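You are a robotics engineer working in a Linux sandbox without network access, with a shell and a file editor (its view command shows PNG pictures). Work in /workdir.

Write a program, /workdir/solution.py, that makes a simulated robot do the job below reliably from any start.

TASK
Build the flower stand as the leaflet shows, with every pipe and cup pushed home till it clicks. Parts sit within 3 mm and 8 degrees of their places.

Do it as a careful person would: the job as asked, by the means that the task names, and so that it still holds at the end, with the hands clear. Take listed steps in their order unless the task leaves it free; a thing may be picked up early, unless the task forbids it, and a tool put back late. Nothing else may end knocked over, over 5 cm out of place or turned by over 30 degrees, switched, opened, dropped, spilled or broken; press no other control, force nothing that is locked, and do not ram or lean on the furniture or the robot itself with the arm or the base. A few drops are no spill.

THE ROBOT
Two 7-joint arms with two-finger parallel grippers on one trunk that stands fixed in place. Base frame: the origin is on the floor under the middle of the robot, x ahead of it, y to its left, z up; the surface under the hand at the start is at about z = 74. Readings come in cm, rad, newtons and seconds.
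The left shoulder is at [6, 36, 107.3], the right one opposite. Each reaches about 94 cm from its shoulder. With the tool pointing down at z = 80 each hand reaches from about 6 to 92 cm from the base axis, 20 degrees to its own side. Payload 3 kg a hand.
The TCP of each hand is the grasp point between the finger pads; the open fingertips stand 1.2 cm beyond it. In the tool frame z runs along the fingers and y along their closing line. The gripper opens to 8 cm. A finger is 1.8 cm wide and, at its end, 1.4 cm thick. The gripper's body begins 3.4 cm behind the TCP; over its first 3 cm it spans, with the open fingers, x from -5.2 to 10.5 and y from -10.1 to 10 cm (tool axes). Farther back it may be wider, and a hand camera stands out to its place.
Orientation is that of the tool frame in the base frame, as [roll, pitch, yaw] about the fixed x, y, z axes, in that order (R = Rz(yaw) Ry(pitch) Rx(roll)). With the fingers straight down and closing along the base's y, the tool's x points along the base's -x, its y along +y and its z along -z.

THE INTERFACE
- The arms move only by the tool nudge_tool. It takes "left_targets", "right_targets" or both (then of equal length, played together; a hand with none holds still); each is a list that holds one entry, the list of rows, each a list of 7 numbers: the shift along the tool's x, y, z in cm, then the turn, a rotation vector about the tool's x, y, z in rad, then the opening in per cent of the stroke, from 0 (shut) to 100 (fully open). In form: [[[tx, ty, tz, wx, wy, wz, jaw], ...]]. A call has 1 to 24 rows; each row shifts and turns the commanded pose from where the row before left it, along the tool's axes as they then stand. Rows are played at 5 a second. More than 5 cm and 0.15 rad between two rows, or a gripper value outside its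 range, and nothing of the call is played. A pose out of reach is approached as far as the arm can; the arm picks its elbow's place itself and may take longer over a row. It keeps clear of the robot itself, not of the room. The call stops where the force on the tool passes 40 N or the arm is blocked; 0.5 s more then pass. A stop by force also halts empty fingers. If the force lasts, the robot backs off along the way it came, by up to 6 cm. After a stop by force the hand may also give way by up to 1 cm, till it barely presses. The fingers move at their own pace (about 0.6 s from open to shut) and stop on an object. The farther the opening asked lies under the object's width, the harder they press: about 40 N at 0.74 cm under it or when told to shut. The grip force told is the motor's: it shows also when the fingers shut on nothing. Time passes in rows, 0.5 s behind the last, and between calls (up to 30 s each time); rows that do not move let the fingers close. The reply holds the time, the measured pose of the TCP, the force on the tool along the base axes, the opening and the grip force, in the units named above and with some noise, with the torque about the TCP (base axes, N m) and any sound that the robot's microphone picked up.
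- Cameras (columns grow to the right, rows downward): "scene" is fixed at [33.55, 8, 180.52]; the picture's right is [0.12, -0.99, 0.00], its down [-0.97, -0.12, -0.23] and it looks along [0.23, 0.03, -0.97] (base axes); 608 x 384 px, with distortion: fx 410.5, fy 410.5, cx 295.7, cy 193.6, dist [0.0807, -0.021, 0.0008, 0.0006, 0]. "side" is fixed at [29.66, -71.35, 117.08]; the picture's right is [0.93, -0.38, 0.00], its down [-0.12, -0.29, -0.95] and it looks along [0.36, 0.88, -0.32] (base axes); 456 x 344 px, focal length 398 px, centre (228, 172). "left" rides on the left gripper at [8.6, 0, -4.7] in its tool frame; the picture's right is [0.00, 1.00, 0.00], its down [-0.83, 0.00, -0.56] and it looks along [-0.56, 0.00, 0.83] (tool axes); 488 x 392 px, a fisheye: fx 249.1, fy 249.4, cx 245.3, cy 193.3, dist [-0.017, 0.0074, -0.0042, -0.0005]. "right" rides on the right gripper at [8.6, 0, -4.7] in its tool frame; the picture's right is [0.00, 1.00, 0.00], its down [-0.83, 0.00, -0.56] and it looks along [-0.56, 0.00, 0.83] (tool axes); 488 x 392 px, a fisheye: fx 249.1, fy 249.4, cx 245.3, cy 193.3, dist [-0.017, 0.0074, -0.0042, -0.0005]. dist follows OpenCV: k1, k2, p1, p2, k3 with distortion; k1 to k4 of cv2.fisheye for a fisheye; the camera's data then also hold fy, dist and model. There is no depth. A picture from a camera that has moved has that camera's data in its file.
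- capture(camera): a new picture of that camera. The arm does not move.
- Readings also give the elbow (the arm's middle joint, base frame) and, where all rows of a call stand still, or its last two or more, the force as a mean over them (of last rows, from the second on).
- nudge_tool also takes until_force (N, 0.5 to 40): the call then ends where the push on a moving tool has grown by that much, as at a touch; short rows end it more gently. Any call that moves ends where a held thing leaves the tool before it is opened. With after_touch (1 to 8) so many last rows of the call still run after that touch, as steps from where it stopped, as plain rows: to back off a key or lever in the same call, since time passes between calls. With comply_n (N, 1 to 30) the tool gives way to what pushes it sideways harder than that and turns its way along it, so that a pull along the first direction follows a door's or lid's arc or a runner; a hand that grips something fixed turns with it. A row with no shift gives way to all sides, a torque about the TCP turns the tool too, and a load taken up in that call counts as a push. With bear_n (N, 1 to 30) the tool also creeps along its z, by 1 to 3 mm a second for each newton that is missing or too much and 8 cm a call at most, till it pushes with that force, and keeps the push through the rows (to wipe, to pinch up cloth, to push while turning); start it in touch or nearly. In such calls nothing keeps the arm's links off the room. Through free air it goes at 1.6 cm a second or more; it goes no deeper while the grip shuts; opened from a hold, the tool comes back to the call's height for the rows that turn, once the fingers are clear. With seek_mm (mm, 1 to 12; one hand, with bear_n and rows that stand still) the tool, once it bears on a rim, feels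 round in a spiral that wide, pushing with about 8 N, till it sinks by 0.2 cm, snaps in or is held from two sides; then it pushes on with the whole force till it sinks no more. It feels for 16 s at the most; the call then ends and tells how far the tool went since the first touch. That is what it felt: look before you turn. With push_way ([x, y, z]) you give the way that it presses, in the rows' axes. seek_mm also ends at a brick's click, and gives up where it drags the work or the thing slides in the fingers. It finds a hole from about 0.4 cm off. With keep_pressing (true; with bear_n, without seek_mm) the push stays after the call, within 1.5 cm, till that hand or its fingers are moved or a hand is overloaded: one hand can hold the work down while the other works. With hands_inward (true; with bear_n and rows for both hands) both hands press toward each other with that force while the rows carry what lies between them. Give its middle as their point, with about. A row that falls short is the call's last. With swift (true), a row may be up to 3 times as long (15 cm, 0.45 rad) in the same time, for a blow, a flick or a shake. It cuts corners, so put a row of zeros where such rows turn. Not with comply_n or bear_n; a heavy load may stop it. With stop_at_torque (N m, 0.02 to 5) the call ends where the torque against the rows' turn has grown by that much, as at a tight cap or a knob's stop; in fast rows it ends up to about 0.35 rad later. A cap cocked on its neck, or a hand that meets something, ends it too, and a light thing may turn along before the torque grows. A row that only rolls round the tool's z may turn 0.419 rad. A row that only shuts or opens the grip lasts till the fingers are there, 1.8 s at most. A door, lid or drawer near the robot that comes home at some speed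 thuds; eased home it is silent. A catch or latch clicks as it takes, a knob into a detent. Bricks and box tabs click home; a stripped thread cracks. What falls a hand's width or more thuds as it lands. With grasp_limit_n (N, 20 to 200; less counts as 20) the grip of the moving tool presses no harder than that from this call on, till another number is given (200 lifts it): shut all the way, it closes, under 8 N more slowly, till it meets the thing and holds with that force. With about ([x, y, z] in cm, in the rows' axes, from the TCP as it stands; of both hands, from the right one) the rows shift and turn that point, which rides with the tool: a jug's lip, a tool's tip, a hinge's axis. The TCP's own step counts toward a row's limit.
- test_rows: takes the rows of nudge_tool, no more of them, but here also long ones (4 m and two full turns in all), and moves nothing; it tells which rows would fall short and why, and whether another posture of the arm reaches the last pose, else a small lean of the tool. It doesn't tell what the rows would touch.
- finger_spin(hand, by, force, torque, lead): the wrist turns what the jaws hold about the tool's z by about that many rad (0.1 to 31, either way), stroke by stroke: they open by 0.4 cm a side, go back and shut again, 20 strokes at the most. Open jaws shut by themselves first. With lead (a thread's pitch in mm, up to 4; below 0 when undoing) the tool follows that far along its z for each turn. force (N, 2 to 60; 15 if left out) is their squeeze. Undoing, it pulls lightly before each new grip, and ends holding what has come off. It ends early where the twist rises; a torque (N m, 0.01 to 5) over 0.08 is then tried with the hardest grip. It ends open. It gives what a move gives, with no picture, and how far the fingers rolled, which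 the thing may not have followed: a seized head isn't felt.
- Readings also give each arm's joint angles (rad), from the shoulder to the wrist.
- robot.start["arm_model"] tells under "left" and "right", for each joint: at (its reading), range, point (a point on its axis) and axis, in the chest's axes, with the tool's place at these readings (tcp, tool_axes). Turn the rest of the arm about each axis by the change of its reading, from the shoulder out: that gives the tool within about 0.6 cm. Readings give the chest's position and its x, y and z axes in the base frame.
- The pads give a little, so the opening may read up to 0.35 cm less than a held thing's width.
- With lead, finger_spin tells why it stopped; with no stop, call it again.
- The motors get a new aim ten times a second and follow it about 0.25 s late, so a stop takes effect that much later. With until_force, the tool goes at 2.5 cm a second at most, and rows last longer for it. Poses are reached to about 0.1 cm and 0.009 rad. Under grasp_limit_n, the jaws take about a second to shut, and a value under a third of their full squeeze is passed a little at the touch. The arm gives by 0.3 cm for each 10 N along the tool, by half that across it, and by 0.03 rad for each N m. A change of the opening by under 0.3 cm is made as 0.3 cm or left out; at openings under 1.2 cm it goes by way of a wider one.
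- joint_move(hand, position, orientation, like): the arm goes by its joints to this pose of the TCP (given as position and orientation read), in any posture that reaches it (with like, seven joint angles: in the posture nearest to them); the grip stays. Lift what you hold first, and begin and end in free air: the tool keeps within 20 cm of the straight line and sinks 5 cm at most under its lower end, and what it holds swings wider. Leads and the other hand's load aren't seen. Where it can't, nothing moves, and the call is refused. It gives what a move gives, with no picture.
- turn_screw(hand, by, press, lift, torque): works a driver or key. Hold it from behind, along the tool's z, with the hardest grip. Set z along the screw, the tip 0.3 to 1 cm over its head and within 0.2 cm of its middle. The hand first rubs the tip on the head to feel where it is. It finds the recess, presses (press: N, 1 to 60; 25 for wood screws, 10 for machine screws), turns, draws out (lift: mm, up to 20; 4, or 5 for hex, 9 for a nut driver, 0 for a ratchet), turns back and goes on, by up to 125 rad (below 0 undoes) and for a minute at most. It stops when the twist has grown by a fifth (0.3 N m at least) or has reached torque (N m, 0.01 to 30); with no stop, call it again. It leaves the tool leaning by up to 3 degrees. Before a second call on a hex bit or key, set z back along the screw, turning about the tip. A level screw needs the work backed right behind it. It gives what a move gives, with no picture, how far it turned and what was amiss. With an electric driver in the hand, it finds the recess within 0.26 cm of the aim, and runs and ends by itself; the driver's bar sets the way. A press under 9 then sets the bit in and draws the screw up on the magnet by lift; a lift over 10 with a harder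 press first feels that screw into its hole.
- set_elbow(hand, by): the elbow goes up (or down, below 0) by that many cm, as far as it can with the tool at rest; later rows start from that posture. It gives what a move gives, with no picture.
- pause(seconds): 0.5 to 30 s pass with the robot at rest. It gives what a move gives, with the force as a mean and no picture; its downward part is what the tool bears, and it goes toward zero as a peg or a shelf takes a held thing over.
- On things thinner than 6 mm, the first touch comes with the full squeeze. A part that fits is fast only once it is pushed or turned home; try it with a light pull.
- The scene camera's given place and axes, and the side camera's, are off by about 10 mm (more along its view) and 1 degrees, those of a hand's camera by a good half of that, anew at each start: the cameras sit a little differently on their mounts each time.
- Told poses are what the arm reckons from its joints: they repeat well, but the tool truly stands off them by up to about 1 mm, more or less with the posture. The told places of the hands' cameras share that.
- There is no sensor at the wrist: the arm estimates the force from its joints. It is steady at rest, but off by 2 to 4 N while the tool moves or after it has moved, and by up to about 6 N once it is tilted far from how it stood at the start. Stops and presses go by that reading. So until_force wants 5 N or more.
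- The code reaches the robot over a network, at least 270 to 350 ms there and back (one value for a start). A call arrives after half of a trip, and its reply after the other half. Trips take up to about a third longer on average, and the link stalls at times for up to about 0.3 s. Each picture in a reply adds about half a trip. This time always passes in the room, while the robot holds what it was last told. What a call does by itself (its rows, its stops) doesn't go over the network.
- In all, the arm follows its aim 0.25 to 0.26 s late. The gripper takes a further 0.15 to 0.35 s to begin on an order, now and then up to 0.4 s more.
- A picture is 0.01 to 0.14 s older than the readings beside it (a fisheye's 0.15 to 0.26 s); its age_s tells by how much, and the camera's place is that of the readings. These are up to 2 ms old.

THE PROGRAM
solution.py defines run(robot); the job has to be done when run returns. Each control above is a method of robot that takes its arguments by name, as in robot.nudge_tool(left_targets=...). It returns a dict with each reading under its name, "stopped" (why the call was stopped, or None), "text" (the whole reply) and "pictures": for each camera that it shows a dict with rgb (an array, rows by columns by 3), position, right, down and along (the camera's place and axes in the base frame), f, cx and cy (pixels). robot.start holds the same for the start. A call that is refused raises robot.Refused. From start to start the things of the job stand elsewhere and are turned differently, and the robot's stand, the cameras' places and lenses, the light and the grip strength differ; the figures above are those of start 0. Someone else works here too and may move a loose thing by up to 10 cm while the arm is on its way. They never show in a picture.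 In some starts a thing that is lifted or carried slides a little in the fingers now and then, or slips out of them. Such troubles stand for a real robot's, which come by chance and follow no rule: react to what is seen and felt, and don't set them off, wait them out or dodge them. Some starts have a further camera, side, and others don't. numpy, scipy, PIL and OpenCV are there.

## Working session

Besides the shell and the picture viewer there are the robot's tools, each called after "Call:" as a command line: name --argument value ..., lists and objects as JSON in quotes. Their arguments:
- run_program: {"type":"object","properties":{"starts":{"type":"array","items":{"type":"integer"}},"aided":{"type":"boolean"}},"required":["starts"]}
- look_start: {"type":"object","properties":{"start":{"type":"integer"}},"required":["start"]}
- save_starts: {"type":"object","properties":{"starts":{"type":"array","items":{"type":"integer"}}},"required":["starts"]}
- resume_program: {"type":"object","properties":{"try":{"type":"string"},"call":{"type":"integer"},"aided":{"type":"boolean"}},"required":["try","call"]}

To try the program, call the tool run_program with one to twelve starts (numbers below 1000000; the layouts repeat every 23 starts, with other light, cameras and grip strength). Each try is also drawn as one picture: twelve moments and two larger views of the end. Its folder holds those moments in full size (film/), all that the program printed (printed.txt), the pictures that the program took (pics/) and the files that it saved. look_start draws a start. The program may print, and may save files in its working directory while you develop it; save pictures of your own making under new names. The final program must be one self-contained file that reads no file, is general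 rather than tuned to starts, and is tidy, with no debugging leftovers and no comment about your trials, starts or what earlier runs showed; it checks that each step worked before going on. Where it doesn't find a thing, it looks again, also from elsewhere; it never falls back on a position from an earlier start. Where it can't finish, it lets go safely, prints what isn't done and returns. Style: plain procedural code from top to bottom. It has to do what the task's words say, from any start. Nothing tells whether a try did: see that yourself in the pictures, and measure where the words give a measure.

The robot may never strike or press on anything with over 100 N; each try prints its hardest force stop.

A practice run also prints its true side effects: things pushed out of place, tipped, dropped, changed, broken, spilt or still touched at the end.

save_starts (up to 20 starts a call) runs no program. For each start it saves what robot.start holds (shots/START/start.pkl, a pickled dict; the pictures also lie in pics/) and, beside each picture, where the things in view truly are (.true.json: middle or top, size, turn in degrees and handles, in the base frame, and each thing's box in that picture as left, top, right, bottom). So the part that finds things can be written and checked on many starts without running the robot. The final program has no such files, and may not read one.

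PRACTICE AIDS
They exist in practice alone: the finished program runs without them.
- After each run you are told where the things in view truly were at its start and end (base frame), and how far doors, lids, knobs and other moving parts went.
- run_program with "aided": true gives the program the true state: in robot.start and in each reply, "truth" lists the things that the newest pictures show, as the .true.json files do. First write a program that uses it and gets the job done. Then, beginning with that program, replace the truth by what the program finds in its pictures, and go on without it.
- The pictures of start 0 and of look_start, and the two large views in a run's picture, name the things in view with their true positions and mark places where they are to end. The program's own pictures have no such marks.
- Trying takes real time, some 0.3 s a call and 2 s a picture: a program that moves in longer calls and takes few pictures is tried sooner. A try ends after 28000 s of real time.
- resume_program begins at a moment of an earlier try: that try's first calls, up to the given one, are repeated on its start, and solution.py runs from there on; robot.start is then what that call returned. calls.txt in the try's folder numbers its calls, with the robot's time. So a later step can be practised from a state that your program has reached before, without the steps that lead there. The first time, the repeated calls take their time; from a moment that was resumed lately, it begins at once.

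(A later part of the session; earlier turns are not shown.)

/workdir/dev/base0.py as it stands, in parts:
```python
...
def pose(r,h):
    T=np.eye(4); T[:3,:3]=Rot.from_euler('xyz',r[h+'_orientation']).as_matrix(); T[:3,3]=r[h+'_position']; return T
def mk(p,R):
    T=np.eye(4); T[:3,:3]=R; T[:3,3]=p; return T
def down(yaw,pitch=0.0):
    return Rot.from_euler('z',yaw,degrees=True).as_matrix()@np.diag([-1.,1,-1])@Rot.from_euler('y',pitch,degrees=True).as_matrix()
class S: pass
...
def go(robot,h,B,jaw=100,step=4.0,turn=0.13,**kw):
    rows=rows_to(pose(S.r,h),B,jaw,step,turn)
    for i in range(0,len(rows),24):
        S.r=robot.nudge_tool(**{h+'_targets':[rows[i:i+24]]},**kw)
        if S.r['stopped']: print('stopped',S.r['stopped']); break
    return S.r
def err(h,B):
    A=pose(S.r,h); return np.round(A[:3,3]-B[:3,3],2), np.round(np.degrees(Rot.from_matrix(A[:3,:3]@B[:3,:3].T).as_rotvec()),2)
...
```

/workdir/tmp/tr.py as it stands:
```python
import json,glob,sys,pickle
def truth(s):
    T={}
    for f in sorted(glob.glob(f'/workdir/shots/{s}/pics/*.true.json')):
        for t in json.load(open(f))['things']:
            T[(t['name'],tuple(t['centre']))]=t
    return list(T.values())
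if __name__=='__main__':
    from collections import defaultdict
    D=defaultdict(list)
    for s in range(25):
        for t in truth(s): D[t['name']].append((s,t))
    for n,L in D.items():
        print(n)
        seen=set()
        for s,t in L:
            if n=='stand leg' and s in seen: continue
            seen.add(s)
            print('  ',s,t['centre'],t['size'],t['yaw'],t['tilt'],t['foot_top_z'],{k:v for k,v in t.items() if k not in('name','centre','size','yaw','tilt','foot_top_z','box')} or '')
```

View /workdir/tmp/parts.png

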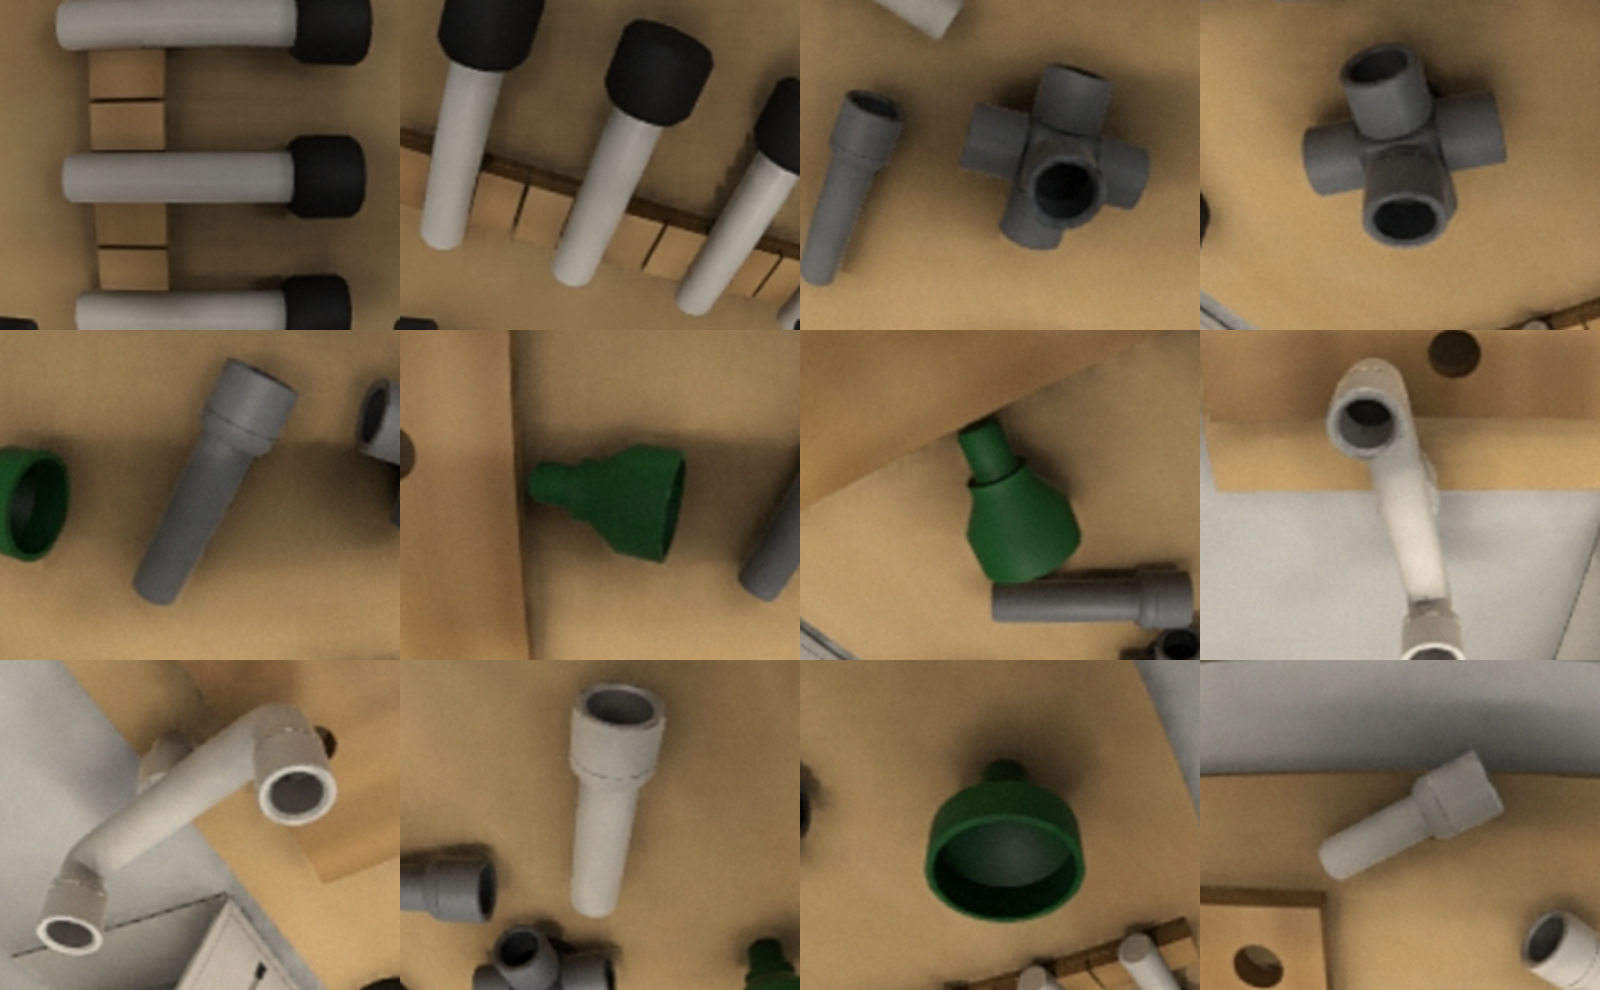

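```bash
cd /workdir
cat dev/base0.py > solution.py; cat >> solution.py <<'E'
def run(robot):
    S.r=robot.start
    log=[]
    def shot(h,tag):
        r=robot.capture(camera=h)
        log.append((tag,h,S.r,r))
        return r
    def mv(h,B,tag,jaw=100):
        r=go(robot,h,B,jaw); print(tag,err(h,B),r['time'],[k for k in r if 'reach' in k])
    def tiny(h,row,n=1):
        A=pose(S.r,h); S.r=robot.nudge_tool(**{h+'_targets':[[row]*n]}); B=pose(S.r,h)
        print(row,n,np.round(A[:3,:3].T@(B[:3,3]-A[:3,3]),3),np.round(Rot.from_matrix(A[:3,:3].T@B[:3,:3]).as_rotvec(),4),S.r[h+'_ft_force'],S.r['time'])
    mv('right',mk([55,-14,100],down(0)),'r')
    for i in range(3): tiny('right',[0,0,0,0,0,0,100])
    for i in range(6): tiny('right',[0.03,0,0,0,0,0,100])
    for i in range(6): tiny('right',[-0.03,0,0,0,0,0,100])
    for i in range(4): tiny('right',[0,0.1,0,0,0,0,100])
    for i in range(4): tiny('right',[0,0,0,0,0.003,0,100])
    tiny('right',[3,0,0,0,0,0,100],2); shot('right','settle'); shot('right','settle'); shot('right','settle')
    for i in range(2): tiny('right',[0,0,0,0,0,0,100])
    for j in (0,25,50):
        tiny('right',[0,0,0,0,0,0,j],3); print(S.r['right_gripper_width']); shot('right','jaw')
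    mv('left',mk([52,12,100],down(-90,-56)),'l')
    for yaw in (0,90,45,-45,-90):
        mv('right',mk([55,-14,100],down(yaw)),'r',100 if yaw else 30); shot('left','hand')
    print(robot.test_rows(right_targets=[[[0,0,0,0,0,-3,100],[-60,0,0,0,0,0,100]]])['text'])
    r=robot.joint_move(hand='right',position=[60,-30,95],orientation=[3.14,0,1.57]); print(r['text'])
    try:
        r=robot.joint_move(hand='right',position=[60,-30,70],orientation=[3.14,0,1.57]) if 0 else robot.set_elbow(hand='right',by=-8); print(r['text'])
    except robot.Refused as e: print('refused',e)
    S.r=r
    tiny('right',[3,0,0,0,0,0,100],3); print(S.r['right_elbow'],S.r['right_joint angles'])
    tiny('right',[-3,0,0,0,0,0,100],3); print(S.r['right_elbow'],S.r['right_joint angles'])
    pickle.dump(log,open('log.pkl','wb'))
E
```

```text
(no output)
```

Call:
run_program --starts '[0]'

```text
start 0: the program ran to its end; ended at 63 s after 52 calls; force stops 0; side effects: none; picture: runs/005_start0/film.png
truly, at the start (base frame, cm): five-way pipe hub middle [65.7, 13.4, 77.7], turned -105.0 degrees; iron ring weight middle [79.3, 11.6, 75.9], turned -102.0 degrees; stand leg middle [54.0, 36.6, 76.6], turned 0.0 degrees; stand leg middle [60.2, 36.6, 76.6], turned 0.0 degrees; stand leg middle [66.4, 36.6, 76.6], turned 0.0 degrees; stand leg middle [72.6, 36.6, 76.6], turned 0.0 degrees; grey upright pipe middle [67.7, 4.2, 76.1], turned 49.0 degrees; pipe fork middle [81.8, -17.9, 78.9], turned -168.0 degrees; long thick riser middle [57.4, 5.4, 76.1], turned -22.0 degrees; short thin riser middle [50.1, -4.0, 75.9], turned -127.0 degrees; wide flower cup middle [55.0, 18.6, 77.5], turned 46.0 degrees; narrow flower cup middle [67.6, -4.0, 76.4], turned 174.0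 degrees; notched wooden rest middle [63.3, 33.2, 75.6], turned -90.0 degrees; drilled wooden block middle [66.0, -17.0, 75.7], turned -90.0 degrees; pipe work board middle [66.0, 10.0, 74.4], turned -90.0 degrees
truly, at the end (base frame, cm): five-way pipe hub middle [65.7, 13.4, 77.7], turned -105.0 degrees; iron ring weight middle [79.3, 11.6, 75.9], turned -102.0 degrees; stand leg middle [54.0, 36.6, 76.6], turned 0.0 degrees; stand leg middle [60.2, 36.6, 76.6], turned 0.0 degrees; stand leg middle [66.4, 36.6, 76.6], turned 0.0 degrees; stand leg middle [72.6, 36.6, 76.6], turned 0.0 degrees; grey upright pipe middle [67.7, 4.2, 76.1], turned 49.0 degrees; pipe fork middle [81.8, -17.9, 78.9], turned -168.0 degrees; long thick riser middle [57.4, 5.4, 76.1], turned -22.0 degrees; short thin riser middle [50.1, -4.0, 75.9], turned -127.0 degrees; wide flower cup middle [55.0, 18.6, 77.5], turned 46.0 degrees; narrow flower cup middle [67.6, -4.0, 76.4], turned 174.0 degrees; drilled wooden block middle [66.0, -17.0, 75.7], turned -90.0 degrees; pipe work board middle [66.0, 10.0, 74.4], turned -90.0 degrees; red lead middle [76.7, -44.5, 74.3]; notched wooden rest middle [63.3, 33.2, 75.6], turned -90.0 degrees
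, 0, 0, 0, 25] 3 [0. 0. 0.] [0. 0. 0.] [-0.5, -1.1, 0.6] 32.8
1.99
[0, 0, 0, 0, 0, 0, 50] 3 [0. 0. 0.] [0. 0. 0.] [-0.5, -1.0, 0.6] 35.0
4.01
l (array([ 0.01, -0.07,  0.01]), array([-0.21, -0.18, -0.24])) 39.0 []
r (array([ 0.  , -0.03, -0.02]), array([-0.09,  0.29,  0.03])) 40.7 []
r (array([-0.01,  0.  , -0.01]), array([ 0.29, -0.09, -0.13])) 44.5 []
r (array([-0.02,  0.  ,  0.02]), array([0.23, 0.06, 0.01])) 47.2 []
r (array([-0.02, -0.04, -0.03]), array([-0.27,  0.11, -0.13])) 51.0 []
r (array([ 0.04, -0.01, -0.01]), array([-0.11, -0.09,  0.01])) 53.6 []
right hand would fall short: row 2 (row 2: the arm would meet the other arm; short by 30.0 cm and 0.0 rad; no clear posture reaches the last pose from here)
time: 56.6
left_position: [52.01, 11.97, 99.99]
left_orientation: [3.14, 0.981, 1.569]
left_ft_force: [2.0, 3.2, -3.8]
left_ft_torque: [-0.52, -0.01, -0.41]
left_gripper_width: 7.99
left_grip_force: 0.0
left_joint angles: [0.654, 0.003, -0.408, 2.398, 1.299, 0.993, -2.244]
left_elbow: [14.09, 33.91, 138.91]
right_position: [60.0, -29.97, 94.97]
right_orientation: [-3.14, -0.002, 1.569]
right_ft_force: [-1.5, -0.1, -0.3]
right_ft_torque: [0.0, -0.14, 0.12]
right_gripper_width: 7.99
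right_grip_force: 0.0
right_joint angles: [0.38, 0.152, -0.272, 2.22, 0.061, 0.777, 1.641]
right_elbow: [18.6, -33.4, 137.3]
chest position: [-0.0, -0.0, 107.3]
chest axes: [[1.0, 0.0, 0.0], [0.0, 1.0, 0.0], [0.0, 0.0, 1.0]]
time: 59.2
left_position: [52.01, 11.98, 99.99]
left_orientation: [3.14, 0.981, 1.569]
left_ft_force: [1.3, 3.3, -3.4]
left_ft_torque: [-0.55, -0.04, -0.32]
left_gripper_width: 7.99
left_grip_force: 0.1
left_joint angles: [0.654, 0.003, -0.408, 2.396, 1.299, 0.993, -2.244]
left_elbow: [14.09, 33.91, 138.91]
right_position: [59.99, -29.93, 94.98]
right_orientation: [3.142, -0.002, 1.569]
right_ft_force: [-1.0, -2.0, 0.4]
right_ft_torque: [0.27, -0.19, 0.04]
right_gripper_width: 7.99
right_grip_force: 0.1
right_joint angles: [1.44, 0.777, -1.445, 2.155, 0.906, 1.086, 1.08]
right_elbow: [17.1, -14.41, 129.11]
chest position: [-0.0, 0.01, 107.3]
chest axes: [[1.0, 0.0001, 0.0], [-0.0001, 1.0, -0.0001], [0.0, 0.0001, 1.0]]
[3, 0, 0, 0, 0, 0, 100] 3 [ 8.88  -0.046 -0.022] [0.0012 0.     0.001 ] [-0.5, -0.9, 1.2] 61.4
[14.9, -12.51, 128.19] [1.539, 0.806, -1.414, 2.091, 0.922, 1.115, 1.243]
[-3, 0, 0, 0, 0, 0, 100] 3 [-9.01   0.035  0.032] [ 0.     0.003 -0.001] [-1.9, -0.2, 1.8] 62.8
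[17.19, -14.51, 129.2] [1.435, 0.771, -1.443, 2.155, 0.904, 1.086, 1.079]
```

```bash
cd /workdir; head -32 runs/005_start0/printed.txt; ls -l --time-style=full-iso runs/005_start0/ runs/005_start0/pics/*.png | awk '{print $7,$9}' | cut -c1-8,19-; python3 -c "
from PIL import Image
import glob
W=Image.new('RGB',(488*3,392*2))
L=sorted(glob.glob('runs/005_start0/pics/*_left.png'))[1:]+sorted(glob.glob('runs/005_start0/pics/*_right.png'))[-2:-1]
for i,n in enumerate(L):
    W.paste(Image.open(n).rotate(180),((i%3)*488,(i//3)*392))
W.save('tmp/hand.png')
"
```

```text
r (array([ 0.02, -0.07,  0.07]), array([-0.02, -0.11,  0.03])) 1.1 []
[0, 0, 0, 0, 0, 0, 100] 1 [-0.01  0.    0.02] [-0.     0.002 -0.   ] [-0.5, -1.4, 2.5] 2.1
[0, 0, 0, 0, 0, 0, 100] 1 [ 0.   -0.   -0.01] [0. 0. 0.] [-0.5, -1.4, 2.5] 3.1
[0, 0, 0, 0, 0, 0, 100] 1 [0. 0. 0.] [0. 0. 0.] [-0.5, -1.4, 2.5] 4.1
[0.03, 0, 0, 0, 0, 0, 100] 1 [0. 0. 0.] [0. 0. 0.] [-0.4, -1.4, 2.5] 5.0
[0.03, 0, 0, 0, 0, 0, 100] 1 [ 0.1   0.   -0.01] [0. 0. 0.] [-0.2, 0.0, 0.7] 6.0
[0.03, 0, 0, 0, 0, 0, 100] 1 [0.   0.   0.02] [0. 0. 0.] [-0.2, 0.0, 0.7] 7.0
[0.03, 0, 0, 0, 0, 0, 100] 1 [ 0.   -0.   -0.01] [0. 0. 0.] [-0.2, 0.0, 0.6] 8.0
[0.03, 0, 0, 0, 0, 0, 100] 1 [0.06 0.02 0.07] [ 0.    -0.    -0.001] [-0.3, -0.2, 2.4] 9.0
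[0.03, 0, 0, 0, 0, 0, 100] 1 [0. 0. 0.] [-0.     0.     0.001] [-0.3, -0.2, 2.4] 10.1
[-0.03, 0, 0, 0, 0, 0, 100] 1 [0. 0. 0.] [0. 0. 0.] [-0.3, -0.2, 2.4] 11.2
[-0.03, 0, 0, 0, 0, 0, 100] 1 [0. 0. 0.] [0. 0. 0.] [-0.3, -0.1, 2.5] 12.1
[-0.03, 0, 0, 0, 0, 0, 100] 1 [0. 0. 0.] [0. 0. 0.] [-0.3, -0.2, 2.4] 13.1
[-0.03, 0, 0, 0, 0, 0, 100] 1 [-0.1  -0.    0.02] [ 0.    -0.    -0.001] [0.0, 0.1, 1.6] 14.1
[-0.03, 0, 0, 0, 0, 0, 100] 1 [ 0.05  0.   -0.03] [-0.     0.     0.001] [-0.1, -0.2, 2.2] 15.1
[-0.03, 0, 0, 0, 0, 0, 100] 1 [-0.1   0.03  0.02] [0. 0. 0.] [-0.6, -0.7, 1.7] 16.1
[0, 0.1, 0, 0, 0, 0, 100] 1 [ 0.01  0.08 -0.03] [0. 0. 0.] [-0.5, -0.9, 1.2] 17.1
[0, 0.1, 0, 0, 0, 0, 100] 1 [0.01 0.11 0.03] [0. 0. 0.] [-1.0, -2.0, 1.5] 18.1
[0, 0.1, 0, 0, 0, 0, 100] 1 [0.02 0.13 0.01] [0. 0. 0.] [-0.5, -2.3, 1.2] 19.1
[0, 0.1, 0, 0, 0, 0, 100] 1 [ 0.02  0.08 -0.02] [0. 0. 0.] [0.4, -1.3, 1.8] 20.0
[0, 0, 0, 0, 0.003, 0, 100] 1 [0. 0. 0.] [0. 0. 0.] [0.4, -1.1, 1.8] 21.0
[0, 0, 0, 0, 0.003, 0, 100] 1 [-0.01 -0.01  0.01] [ 0.0012  0.009  -0.001 ] [-1.3, -0.7, 1.0] 22.0
[0, 0, 0, 0, 0.003, 0, 100] 1 [ 0.    0.01 -0.01] [-0.     0.     0.001] [-1.2, -0.8, 1.0] 23.0
[0, 0, 0, 0, 0.003, 0, 100] 1 [0. 0. 0.] [0. 0. 0.] [-1.2, -0.8, 0.9] 24.0
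[3, 0, 0, 0, 0, 0, 100] 2 [ 5.97e+00  4.00e-03 -1.60e-02] [-0.0012 -0.002   0.    ] [0.3, -0.8, 1.2] 25.1
[0, 0, 0, 0, 0, 0, 100] 1 [ 0.02  0.   -0.02] [ 0.0012  0.002  -0.    ] [-0.5, -1.1, 0.5] 27.4
[0, 0, 0, 0, 0, 0, 100] 1 [0. 0. 0.] [0. 0. 0.] [-0.5, -1.0, 0.6] 28.4
[0, 0, 0, 0, 0, 0, 0] 3 [0. 0. 0.] [0. 0. 0.] [-0.4, -1.0, 0.5] 30.6
0.0
[0, 0, 0, 0, 0, 0, 25] 3 [0. 0. 0.] [0. 0. 0.] [-0.5, -1.1, 0.6] 32.8
1.99
[0, 0, 0, 0, 0, 0, 50] 3 [0. 0. 0.] [0. 0. 0.] [-0.5, -1.0, 0.6] 35.0
00:00:00 runs/005_start0/pics/000_left.png
00:00:00 runs/005_start0/pics/000_right.png
00:00:00 runs/005_start0/pics/000_scene.png
00:00:00 runs/005_start0/pics/000_side.png
00:00:00 runs/005_start0/pics/030_right.png
00:00:00 runs/005_start0/pics/031_right.png
00:00:00 runs/005_start0/pics/032_right.png
00:00:00 runs/005_start0/pics/037_right.png
00:00:00 runs/005_start0/pics/040_right.png
00:00:00 runs/005_start0/pics/042_right.png
00:00:00 runs/005_start0/pics/046_left.png
00:00:00 runs/005_start0/pics/049_left.png
00:00:00 runs/005_start0/pics/051_left.png
00:00:00 runs/005_start0/pics/054_left.png
00:00:00 runs/005_start0/pics/056_left.png
 
 
 
00:00:00 calls.txt
08:14:24 film
00:00:00 film.png
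08:14:10 log.pkl
08:13:56 pics
08:14:10 printed.txt
08:12:17 solution.py
```

View /workdir/tmp/hand.png

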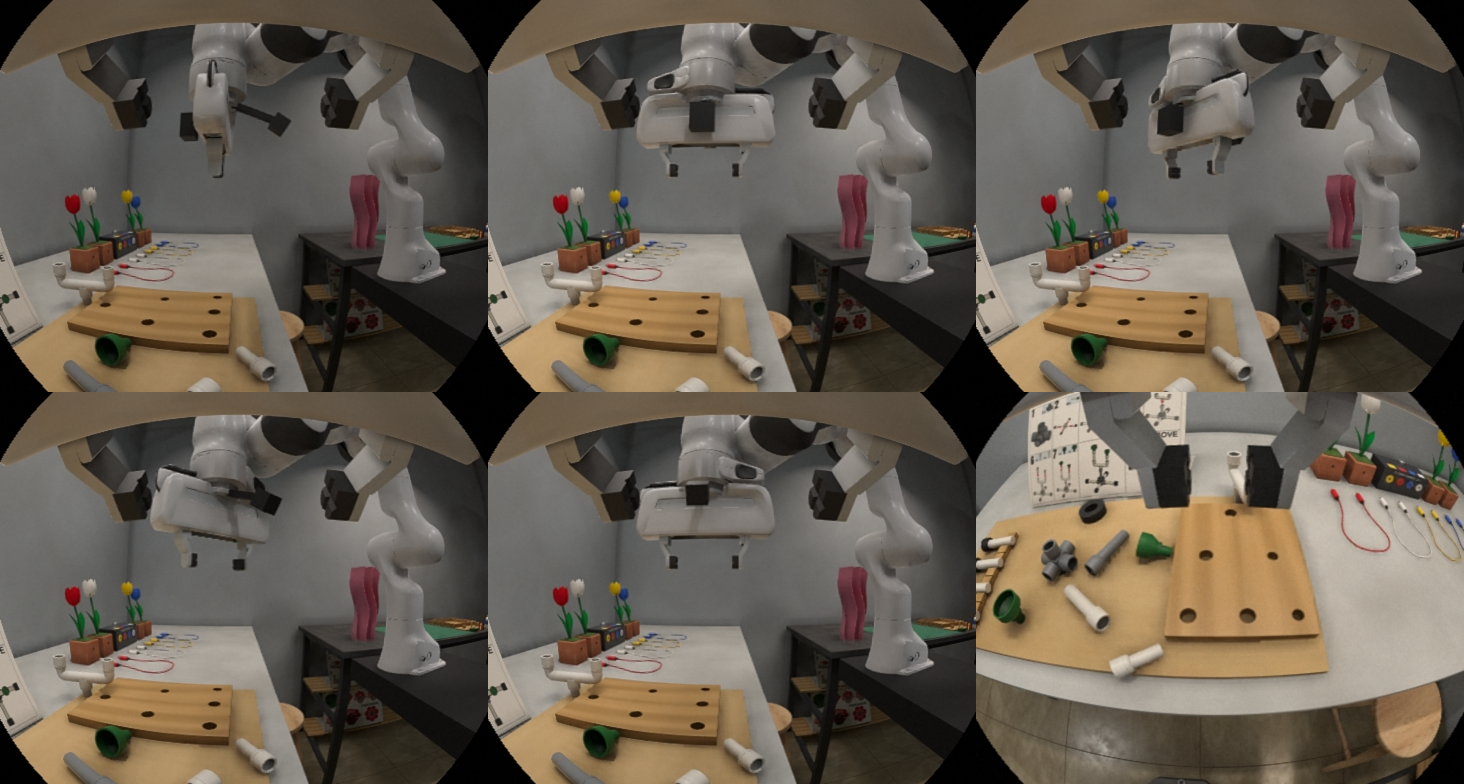

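```bash
cd /workdir
cat > dev/p1_geom.py <<'E'
import math

import cv2
import numpy as np
from scipy.spatial.transform import Rotation

X, Y, Z = np.eye(3)


def unit(v):
    return v / np.maximum(np.linalg.norm(v, axis=-1, keepdims=True), 1e-12)


def frame(R=np.eye(3), p=(0, 0, 0)):
    T = np.eye(4)
    T[:3, :3], T[:3, 3] = R, p
    return T


def turn(axis, degrees):
    return Rotation.from_rotvec(np.asarray(axis, float) * math.radians(degrees)).as_matrix()


def rotvec(R):
    return Rotation.from_matrix(R).as_rotvec()


def twist(v):
    return frame(Rotation.from_rotvec(v[3:]).as_matrix(), v[:3])


def inverse(T):
    return frame(T[:3, :3].T, -T[:3, :3].T @ T[:3, 3])


def carry(T, points):
    return np.asarray(points, float) @ T[:3, :3].T + T[:3, 3]


def shifted(T, by):
    return frame(T[:3, :3], T[:3, 3] + by)


def align(a, b):
    """The smallest rotation that takes direction a to direction b."""
    axis = np.cross(a, b)
    return Rotation.from_rotvec(unit(axis) * math.atan2(np.linalg.norm(axis), np.dot(a, b))).as_matrix()


def angle(a, b):
    return math.degrees(math.atan2(np.linalg.norm(np.cross(a, b)), np.dot(a, b)))
E
cat > dev/t_geo.py <<'E'
import sys,pickle
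exec(open('/workdir/dev/p1_geom.py').read())
def view_of(pic,hand):
    T=frame(Rotation.from_matrix(np.column_stack([pic['right'],pic['down'],pic['along']])).as_matrix(),pic['position'])
    return dict(hand=hand,told=T,lens=pic,img=pic['rgb'].astype(np.float32))
def project(view,P):
    q=carry(inverse(view['T']),P); l=view['lens']
    r=np.hypot(q[...,0],q[...,1])+1e-9; t=np.arctan2(r,q[...,2]); t2=t*t; k=l['dist']
    s=t*(1+t2*(k[0]+t2*(k[1]+t2*(k[2]+t2*k[3]))))/r
    return np.stack([l['cx']+l['f']*s*q[...,0],l['cy']+l['fy']*s*q[...,1]],-1)
def virtual(view,target,up,size,px):
    """pinhole picture towards target; size cm across at the target"""
    c=view['T'][:3,3]; a=unit(target-c); r=unit(np.cross(a,up)); d=np.cross(a,r)
    g=(np.arange(px)-(px-1)/2)*size/px
    P=target+g[None,:,None]*r+g[:,None,None]*d
    uv=project(view,P).astype(np.float32)
    im=cv2.remap(view['img'],uv[...,0],uv[...,1],cv2.INTER_CUBIC)
    def to(Q):
        Q=np.asarray(Q)-c; Q=Q/(Q@a)[:,None]*np.linalg.norm(target-c)
        return np.stack([Q@r,Q@d],-1)*px/size+(px-1)/2
    return np.clip(im,0,255).astype(np.uint8),to
if __name__=='__main__':
    log=pickle.load(open('/workdir/runs/005_start0/log.pkl','rb'))
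    L=[l for l in log if l[0]=='hand']; out=[]
    for l in (L[0],L[1],L[4]):
        v=view_of(l[3]['pictures']['left'],'left'); v['T']=v['told']
        p=np.array(l[2]['right_position'])
        im,to=virtual(v,p+[0,0,8],Z,28,560); im=cv2.convertScaleAbs(im,alpha=1.6)
        for z in range(-2,22,2):
            for x in range(-12,13,2):
                u=to([p+[x,0,z]])[0]; cv2.circle(im,tuple(np.round(u).astype(int)),2 if x==0 or z==0 else 1,(255,0,0),-1)
        out.append(im)
    cv2.imwrite('/workdir/tmp/hand2.png',np.hstack(out)[...,::-1])
E
python3 dev/t_geo.py
```

```text
(no output)
```

View /workdir/tmp/hand2.png

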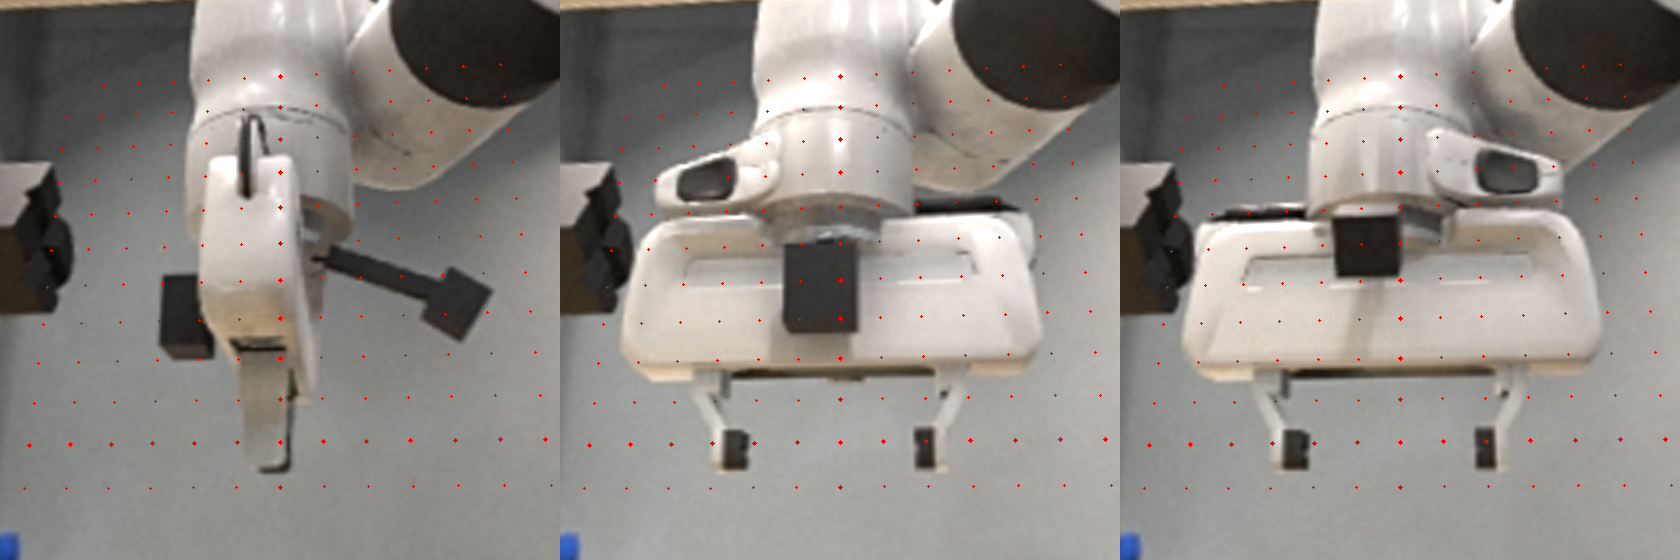

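```bash
cd /workdir
cat > dev/p2_shapes.py <<'E'


# ---------------------------------------------------------------- the parts, as turned pieces (cm)

def piece(profile, origin=(0, 0, 0), axis=Z):
    """A solid of revolution. The profile lists (height, radius) along the outside, and on into a bore."""
    profile = np.array(profile, float)
    return dict(T=frame(align(Z, np.array(axis, float)) if axis[2] > -1 else turn(X, 180), origin), profile=profile)


def socket(start, end, outer, bore):
    return [(start, outer), (end, outer), (end, bore), (end - DEPTH, bore), (end - DEPTH, 0)]


def pipe(length, r):
    return [piece([(0, 0), (0, r), (length - 2.7, r)] + socket(length - 2.2, length, r + 0.35, r + 0.02))]


def cup(r, rim):
    return [piece([(0, 0), (0, r), (1.8, r), (1.8, r + 0.3), (3.7, rim), (5.2, rim), (5.2, rim - 0.25), (3.8, rim - 0.25), (3.0, 0)])]


def ball(r, origin):
    a = np.linspace(0, math.pi, 9)
    return piece(np.column_stack([-r * np.cos(a), r * np.sin(a)]), origin)


DEPTH = 1.8
SHAPES = {
    "hub": [ball(1.7, (0, 0, 0)), piece([(1.2, 0)] + socket(1.2, 3.9, 1.35, 1.02))]
    + [piece([(1.2, 0)] + socket(1.2, 3.6, 1.35, 1.02), axis=a) for a in (X, Y, -X, -Y)],
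    "leg": [piece([(0, 0), (0, 1.0), (9.0, 1.0), (9.0, 1.4), (9.3, 1.7), (11.5, 1.7), (11.8, 1.4), (11.8, 0)])],
    "upright": pipe(9.3, 1.0),
    "ring": [piece([(0, 1.5), (0, 2.9), (2.0, 2.9), (2.0, 1.5), (0, 1.5)])],
    "fork": [piece([(0, 0), (0, 1.0), (2.0, 1.0), (2.0, 1.3), (4.0, 1.3), (4.0, 0)]),
             piece([(-5.5, 0), (-5.5, 1.0), (5.5, 1.0), (5.5, 0)], (0, 0, 4.2), X),
             ball(1.0, (5.5, 0, 4.2)), ball(1.0, (-5.5, 0, 4.2)),
             piece([(4.2, 0), (4.2, 1.0), (5.5, 1.0)] + socket(5.8, 8.0, 1.35, 1.02), (5.5, 0, 0)),
             piece([(4.2, 0), (4.2, 1.0), (5.5, 1.0)] + socket(5.8, 8.0, 1.15, 0.82), (-5.5, 0, 0))],
    "long riser": pipe(9.8, 1.0),
    "short riser": pipe(6.6, 0.8),
    "wide cup": cup(1.0, 2.6),
    "narrow cup": cup(0.8, 2.0),
}
E
cat > dev/t_fit.py <<'E'
import sys,pickle
exec(open('/workdir/dev/t_geo.py').read().split("if __name__")[0])
exec(open('/workdir/dev/p2_shapes.py').read())
def inside(pieces,P,slack=0.03):
    hit=np.zeros(P.shape[:-1],bool)
    for pc in pieces:
        q=carry(inverse(pc['T']),P); h=q[...,2]; r=np.hypot(q[...,0],q[...,1])+slack
        odd=np.zeros_like(hit)
        for (h0,r0),(h1,r1) in zip(pc['profile'][:-1],pc['profile'][1:]):
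            if h0!=h1:
                rr=r0+(h-h0)*(r1-r0)/(h1-h0)
                odd^=((h>min(h0,h1)+slack)&(h<=max(h0,h1)-slack))&((r if h1>h0 else r-2*slack)<rr)
        hit|=odd
    return hit
def outline(pieces,eye,step=0.25):
    P=[];D=[];I=[]
    for k,pc in enumerate(pieces):
        c=carry(inverse(pc['T']),eye); pr=pc['profile']; d=np.diff(pr,axis=0); n=unit(np.column_stack([-d[:,1],d[:,0]]))
        rho,az=math.hypot(c[0],c[1]),math.atan2(c[1],c[0]); pts=[];tan=[];nor=[]
        for i in range(len(d)):
            if n[i,1]>0.2:
                co=(n[i,1]*pr[i,1]-n[i,0]*(c[2]-pr[i,0]))/(n[i,1]*rho+1e-9)
                if abs(co)<1:
                    m=max(1,round(np.linalg.norm(d[i])/step)); hr=pr[i]+(np.arange(m)[:,None]+.5)/m*d[i]
                    for s in(1,-1):
                        f=az+s*math.acos(co); e=np.array([math.cos(f),math.sin(f),0])
                        pts.append(hr[:,:1]*Z+hr[:,1:]*e); nor.append(np.tile(n[i,0]*Z+n[i,1]*e,(m,1))); I+=[(k,'L',i)]*m
            if i and pr[i,1]>0.1:
                m=max(8,round(2*math.pi*pr[i,1]/step)); f=np.arange(m)*2*math.pi/m; e=np.column_stack([np.cos(f),np.sin(f),0*f])
                p=pr[i,0]*Z+pr[i,1]*e; v=unit(c-p); a=n[i-1,0]*Z+n[i-1,1]*e; b=n[i,0]*Z+n[i,1]*e
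                fa,fb=(a*v).sum(1)>0,(b*v).sum(1)>0
                convex=d[i-1,0]*d[i,1]-d[i-1,1]*d[i,0]<0
                ok=((fa!=fb)&convex)|(fa&fb&(pr[i,0]==pr[:,0].max())&(n[i,1]<-.5))
                N=unit(np.cross(np.cross(Z,e),v)); N*=np.sign((N*(a+b)).sum(1))[:,None]
                pts.append(p[ok]); nor.append(N[ok]); I+=[(k,'C',i)]*ok.sum()
        P.append(carry(pc['T'],np.vstack(pts))); D.append(np.vstack(nor)@pc['T'][:3,:3].T)
    P,D=np.vstack(P),np.vstack(D)
    ray=(P+0.04*D*0)[:,None]+unit(eye-P)[:,None]*np.r_[0.12,np.arange(0.3,4,0.25),np.arange(4,13,0.6)][:,None]
    ok=~inside(pieces,ray).any(1)
    return P[ok],D[ok],[i for i,o in zip(I,ok) if o]
def edges(view,P,N,reach):
    px=np.linalg.norm(P-view['T'][:3,3],axis=1)/view['lens']['f']
    s=np.arange(-reach-1,reach+1.01,0.5)
    uv=project(view,P[:,None]+N[:,None]*(px[:,None]*s)[...,None]).astype(np.float32)
    prof=cv2.remap(view['img'],uv[...,0],uv[...,1],cv2.INTER_CUBIC)
    g=np.linalg.norm(prof[:,2:]-prof[:,:-2],axis=2); s=s[1:-1]
    j=np.argmax((g*np.exp(-.5*(s/reach)**2))[:,1:-1]*((g[:,1:-1]>=g[:,2:])&(g[:,1:-1]>=g[:,:-2])),1)+1; i=np.arange(len(P))
    a,b,c=g[i,j-1],g[i,j],g[i,j+1]
    off=s[j]+0.25*(a-c)/np.minimum(a-2*b+c,-1e-6)
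    ok=(b>=a)&(b>=c)&(uv[:,0,1]<290)&(uv[:,0,1]>3)&(np.hypot(uv[:,0,0]-244,uv[:,0,1]-196)<235)
    return np.clip(off,-reach,reach)*px,px,b*ok
def fit(objs,views,mount,reaches,report=False):
    names=list(objs); hands=list(mount); n=6*(len(names)+len(hands))
    for reach in reaches:
        H=np.eye(n)*np.tile([1,1,1,30,30,30],n//6); g=np.zeros(n); stat={}
        for v in views:
            v['T']=v['told']@mount[v['hand']]; eye=v['T'][:3,3]
            for k,nm in enumerate(names):
                T=objs[nm]
                if np.linalg.norm(T[:3,3]-eye)>32 or angle(T[:3,3]-eye,v['T'][:3,2])>45: continue
                P,N,I=outline(SHAPES[nm.rstrip('0123')],carry(inverse(T),eye)); P=carry(T,P); N=N@T[:3,:3].T
                d,px,st=edges(v,P,N,reach)
                w=(st/(st+8))**2/(px*0.5)**2/(1+(d/px/(reach*.35))**2)
                Rc=v['T'][:3,:3]
                J=np.hstack([N,np.cross(P-T[:3,3],N),-N@Rc,-np.cross(P-eye,N)@Rc])
                idx=np.r_[6*k:6*k+6,6*(len(names)+hands.index(v['hand']))+np.arange(6)]
                H[np.ix_(idx,idx)]+=J.T@(J*w[:,None]); g[idx]+=J.T@(w*d)
                for i,dd,ss in zip(I,d,st):
                    if ss>6: stat.setdefault((nm.rstrip('0123'),)+i,[]).append(dd)
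        x=np.linalg.solve(H,g).reshape(-1,6)
        for k,nm in enumerate(names):
            T=objs[nm]; objs[nm]=frame(twist(x[k])[:3,:3]@T[:3,:3],T[:3,3]+x[k,:3])
        for k,h in enumerate(hands): mount[h]=mount[h]@twist(x[len(names)+k])
    if report:
        last=None
        for k in sorted(stat):
            if len(stat[k])>12:
                if k[0]!=last: print('\n',k[0],end=': '); last=k[0]
                print('%d%s%d %.2f(%d)'%(*k[1:],np.median(stat[k]),len(stat[k])),end='; ')
        print()
def lying(c,az,tilt,half):
    a=turn(Z,az)@turn(Y,tilt)@Z; return frame(turn(Z,az)@turn(Y,tilt),np.array(c)-a*half)
def show(objs,views,items,fn,px=400,cols=4):
    out=[]
    for nm,vi,size in items:
        v=views[vi]; T=objs[nm]; P,N,I=outline(SHAPES[nm.rstrip('0123')],carry(inverse(T),v['T'][:3,3]),0.3); P=carry(T,P)
        im,to=virtual(v,(P.max(0)+P.min(0))/2,v['T'][:3,1],size,px); im=cv2.convertScaleAbs(im,alpha=1.3)
        for u in to(P): cv2.circle(im,tuple(np.round(u*8).astype(int)),8,(255,0,0),-1,cv2.LINE_AA,3)
        out.append(im)
    while len(out)%cols: out.append(out[0]*0)
    cv2.imwrite(fn,np.vstack([np.hstack(out[i:i+cols]) for i in range(0,len(out),cols)])[...,::-1])
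if __name__=='__main__':
    log=pickle.load(open('/workdir/runs/004_start0/log.pkl','rb'))
    views=[view_of(l[3]['pictures'][l[1]],l[1]) for l in log][3:]
    objs={'hub':frame(turn(Z,-105),[65.7,13.4,76.6]),'upright':lying([67.7,4.2,76.1],139,87,4.65),'long riser':lying([57.4,5.4,76.1],-112,87,4.9),
      'short riser':lying([50.1,-4,75.9],143,85,3.3),'narrow cup':lying([67.6,-4,76.4],84,72,2.6),'wide cup':frame(np.eye(3),[55,18.6,74.9]),'ring':frame(np.eye(3),[79.3,11.6,74.9]),
      'fork':frame(turn(Z,-168),[81.9,-17.9,74.9])}
    for i in range(4): objs['leg%d'%i]=lying([54+6.2*i,36.6,76.6],90,90,5.9)
    mount={'left':np.eye(4),'right':np.eye(4)}
    fit(objs,views,mount,[10,10,8,6,5,4,3,3,2,2,2],True)
    for h in mount: print(h,mount[h][:3,3].round(2),np.degrees(rotvec(mount[h][:3,:3])).round(2))
    for n,T in objs.items(): print(n,T[:3,3].round(2),T[:3,2].round(3))
    pickle.dump((objs,mount),open('/workdir/tmp/fit0.pkl','wb'))
    show(objs,views,[('leg1',1,14),('hub',5,10),('upright',6,11),('narrow cup',8,7),('fork',11,15),('fork',9,15),('wide cup',17,8),('ring',5,8)],'/workdir/tmp/fit.png')
E
time python3 dev/t_fit.py
```

```text
 fork: 0C1 -0.02(15); 0L3 -0.08(21); 1L1 0.02(131); 4C3 0.03(18); 4C4 -0.01(21); 4C5 0.00(29); 4L3 -0.07(21); 5C4 0.03(29); 5C5 -0.04(34); 5L1 -0.09(14); 5L3 0.03(25); 
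 hub: 1C1 0.02(88); 1C2 -0.01(90); 1C3 -0.01(130); 1L1 0.00(129); 2C1 -0.03(87); 2C2 -0.02(150); 2C3 0.01(193); 2L1 0.04(169); 3C2 -0.02(109); 3C3 0.02(13); 3L1 0.02(98); 4C2 -0.02(73); 4L1 -0.00(49); 5C1 -0.08(55); 5C2 -0.04(147); 5C3 -0.00(125); 5L1 0.03(162); 
 leg: 0C1 -0.01(213); 0C3 0.02(67); 0C4 -0.07(126); 0C5 -0.04(105); 0C6 -0.00(104); 0L1 -0.00(1159); 0L3 -0.02(28); 0L4 -0.01(245); 0L5 0.01(28); 
 long riser: 0C1 -0.06(129); 0C3 -0.04(44); 0C4 -0.03(158); 0C5 -0.00(155); 0L1 -0.00(639); 0L2 -0.02(38); 0L3 0.01(172); 
 narrow cup: 0C1 -0.06(68); 0C3 0.02(53); 0C4 0.01(29); 0C5 -0.02(168); 0C6 0.01(144); 0L1 -0.01(89); 0L3 -0.03(105); 0L4 -0.02(85); 
 ring: 0C1 -0.01(141); 0C2 0.01(85); 0C3 -0.02(84); 0L1 -0.01(46); 
 short riser: 0C4 0.01(43); 0C5 0.01(38); 0L1 -0.03(55); 0L3 -0.00(53); 
 upright: 0C1 -0.04(84); 0C3 -0.01(15); 0C4 0.03(120); 0C5 -0.03(100); 0L1 0.01(338); 0L2 0.04(25); 0L3 -0.00(108); 
 wide cup: 0C1 -0.07(72); 0C3 0.01(33); 0C4 0.01(126); 0C5 -0.01(267); 0C6 0.01(438); 0L1 -0.04(44); 0L3 0.02(98); 0L4 -0.01(88); 
left [ 0.03  0.28 -1.03] [ 0.23 -1.14  0.01]
right [-0.    0.62  1.03] [ 0.35 -0.42 -0.11]
hub [65.65 13.35 76.79] [-0.002  0.002  1.   ]
upright [71.79  2.02 75.96] [-0.875  0.484  0.035]
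long riser [60.2   9.3  76.05] [-0.573 -0.817  0.065]
short riser [53.15 -5.9  76.26] [-0.758  0.652 -0.002]
narrow cup [67.27 -6.62 75.82] [0.108 0.947 0.304]
wide cup [54.97 18.52 75.16] [-0.005  0.005  1.   ]
ring [79.36 11.57 74.97] [0.022 0.017 1.   ]
fork [ 81.97 -17.94  74.67] [0.026 0.009 1.   ]
leg0 [53.91 30.77 76.78] [-0.     1.    -0.003]
leg1 [60.15 30.78 76.73] [-0.003  1.     0.003]
leg2 [66.33 30.79 76.76] [-0.003  1.     0.003]
leg3 [72.59 30.7  76.71] [ 0.05   0.997 -0.063]
real	0m3.111s
user	0m2.744s
sys	0m0.211s
```

View /workdir/tmp/fit.png

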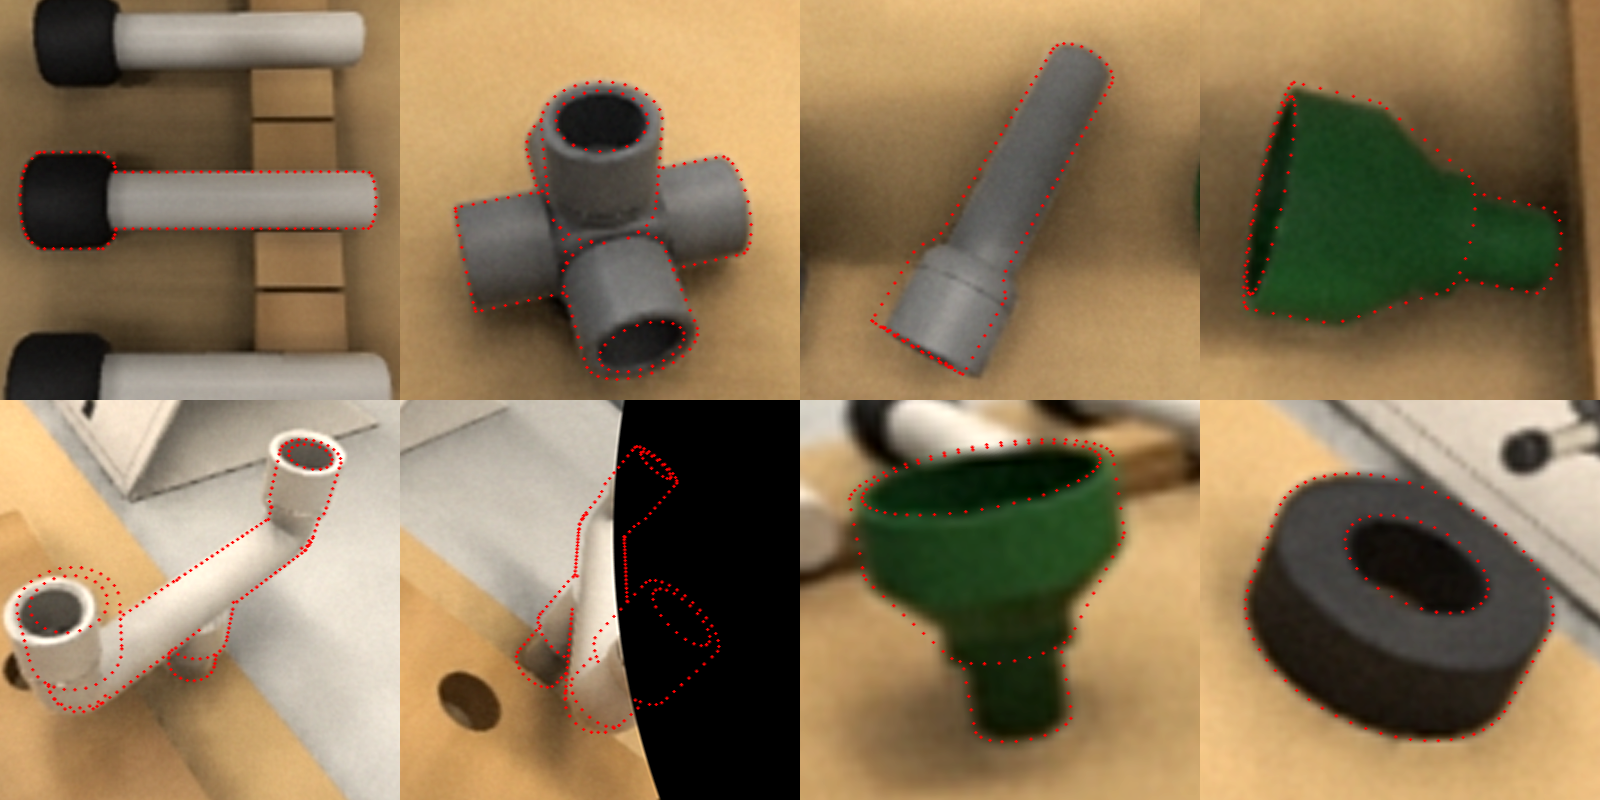

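```bash
cd /workdir; cat > dev/t_fing.py <<'E'
exec(open('/workdir/dev/t_fit.py').read().split("if __name__")[0])
log=pickle.load(open('/workdir/runs/005_start0/log.pkl','rb'))
objs,mount=pickle.load(open('/workdir/tmp/fit0.pkl','rb'))
def tool(r,h): return frame(Rotation.from_euler('xyz',r[h+'_orientation']).as_matrix(),r[h+'_position'])
for l in log:
    v=view_of(l[3]['pictures'][l[1]],l[1]); C=inverse(tool(l[2],l[1]))@v['told']
    print(l[0],C[:3,3].round(3),C[:3,2].round(4),C[:3,0].round(4),l[2][l[1]+'_gripper_width'],l[3]['pictures'][l[1]]['age_s'])
# settle check
S=[l[3]['pictures']['right']['rgb'][40:220,100:400].mean(2).astype(np.float32) for l in log if l[0]=='settle']
print(cv2.phaseCorrelate(S[0],S[2]),cv2.phaseCorrelate(S[1],S[2]),(S[1]-S[2]).std())
out=[]
for l in [log[2],log[5]]:
    v=view_of(l[3]['pictures']['right'],'right'); v['T']=inverse(tool(l[2],'right'))@v['told']@mount['right']
    w=l[2]['right_gripper_width']/2
    ys=np.arange(-1,4,0.01)+w; zs=np.arange(2,-5,-0.01)
    P=np.stack(np.broadcast_arrays(0.9,ys[None,:],zs[:,None]),-1); uv=project(v,P).astype(np.float32)
    im=cv2.remap(v['img'],uv[...,0],uv[...,1],cv2.INTER_CUBIC); im=(255*(np.clip(im,0,255)/255)**0.55).astype(np.uint8)
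    for y in range(0,500,50):
        for z in range(0,700,50): cv2.circle(im,(y,z),3 if y==100 or z==200 else 1,(255,0,0),-1)
    out.append(im)
im=log[3][3]['pictures']['right']['rgb'][230:392,180:310]; im=cv2.resize(im,(562,700),interpolation=cv2.INTER_CUBIC); out.append((255*(im/255)**.55).astype(np.uint8))
cv2.imwrite('/workdir/tmp/fing.png',np.hstack(out)[...,::-1])
E
python3 dev/t_fing.py
```

```text
Traceback (most recent call last):
  File "/workdir/dev/t_fing.py", line 1, in <module>
    exec(open('/workdir/dev/t_fit.py').read().split("if __name__")[0])
    ~~~~^^^^^^^^^^^^^^^^^^^^^^^^^^^^^^^^^^^^^^^^^^^^^^^^^^^^^^^^^^^^^^
  File "<string>", line 2
    exec(open('/workdir/dev/t_geo.py').read().split("
                                                    ^
SyntaxError: unterminated string literal (detected at line 2)
```

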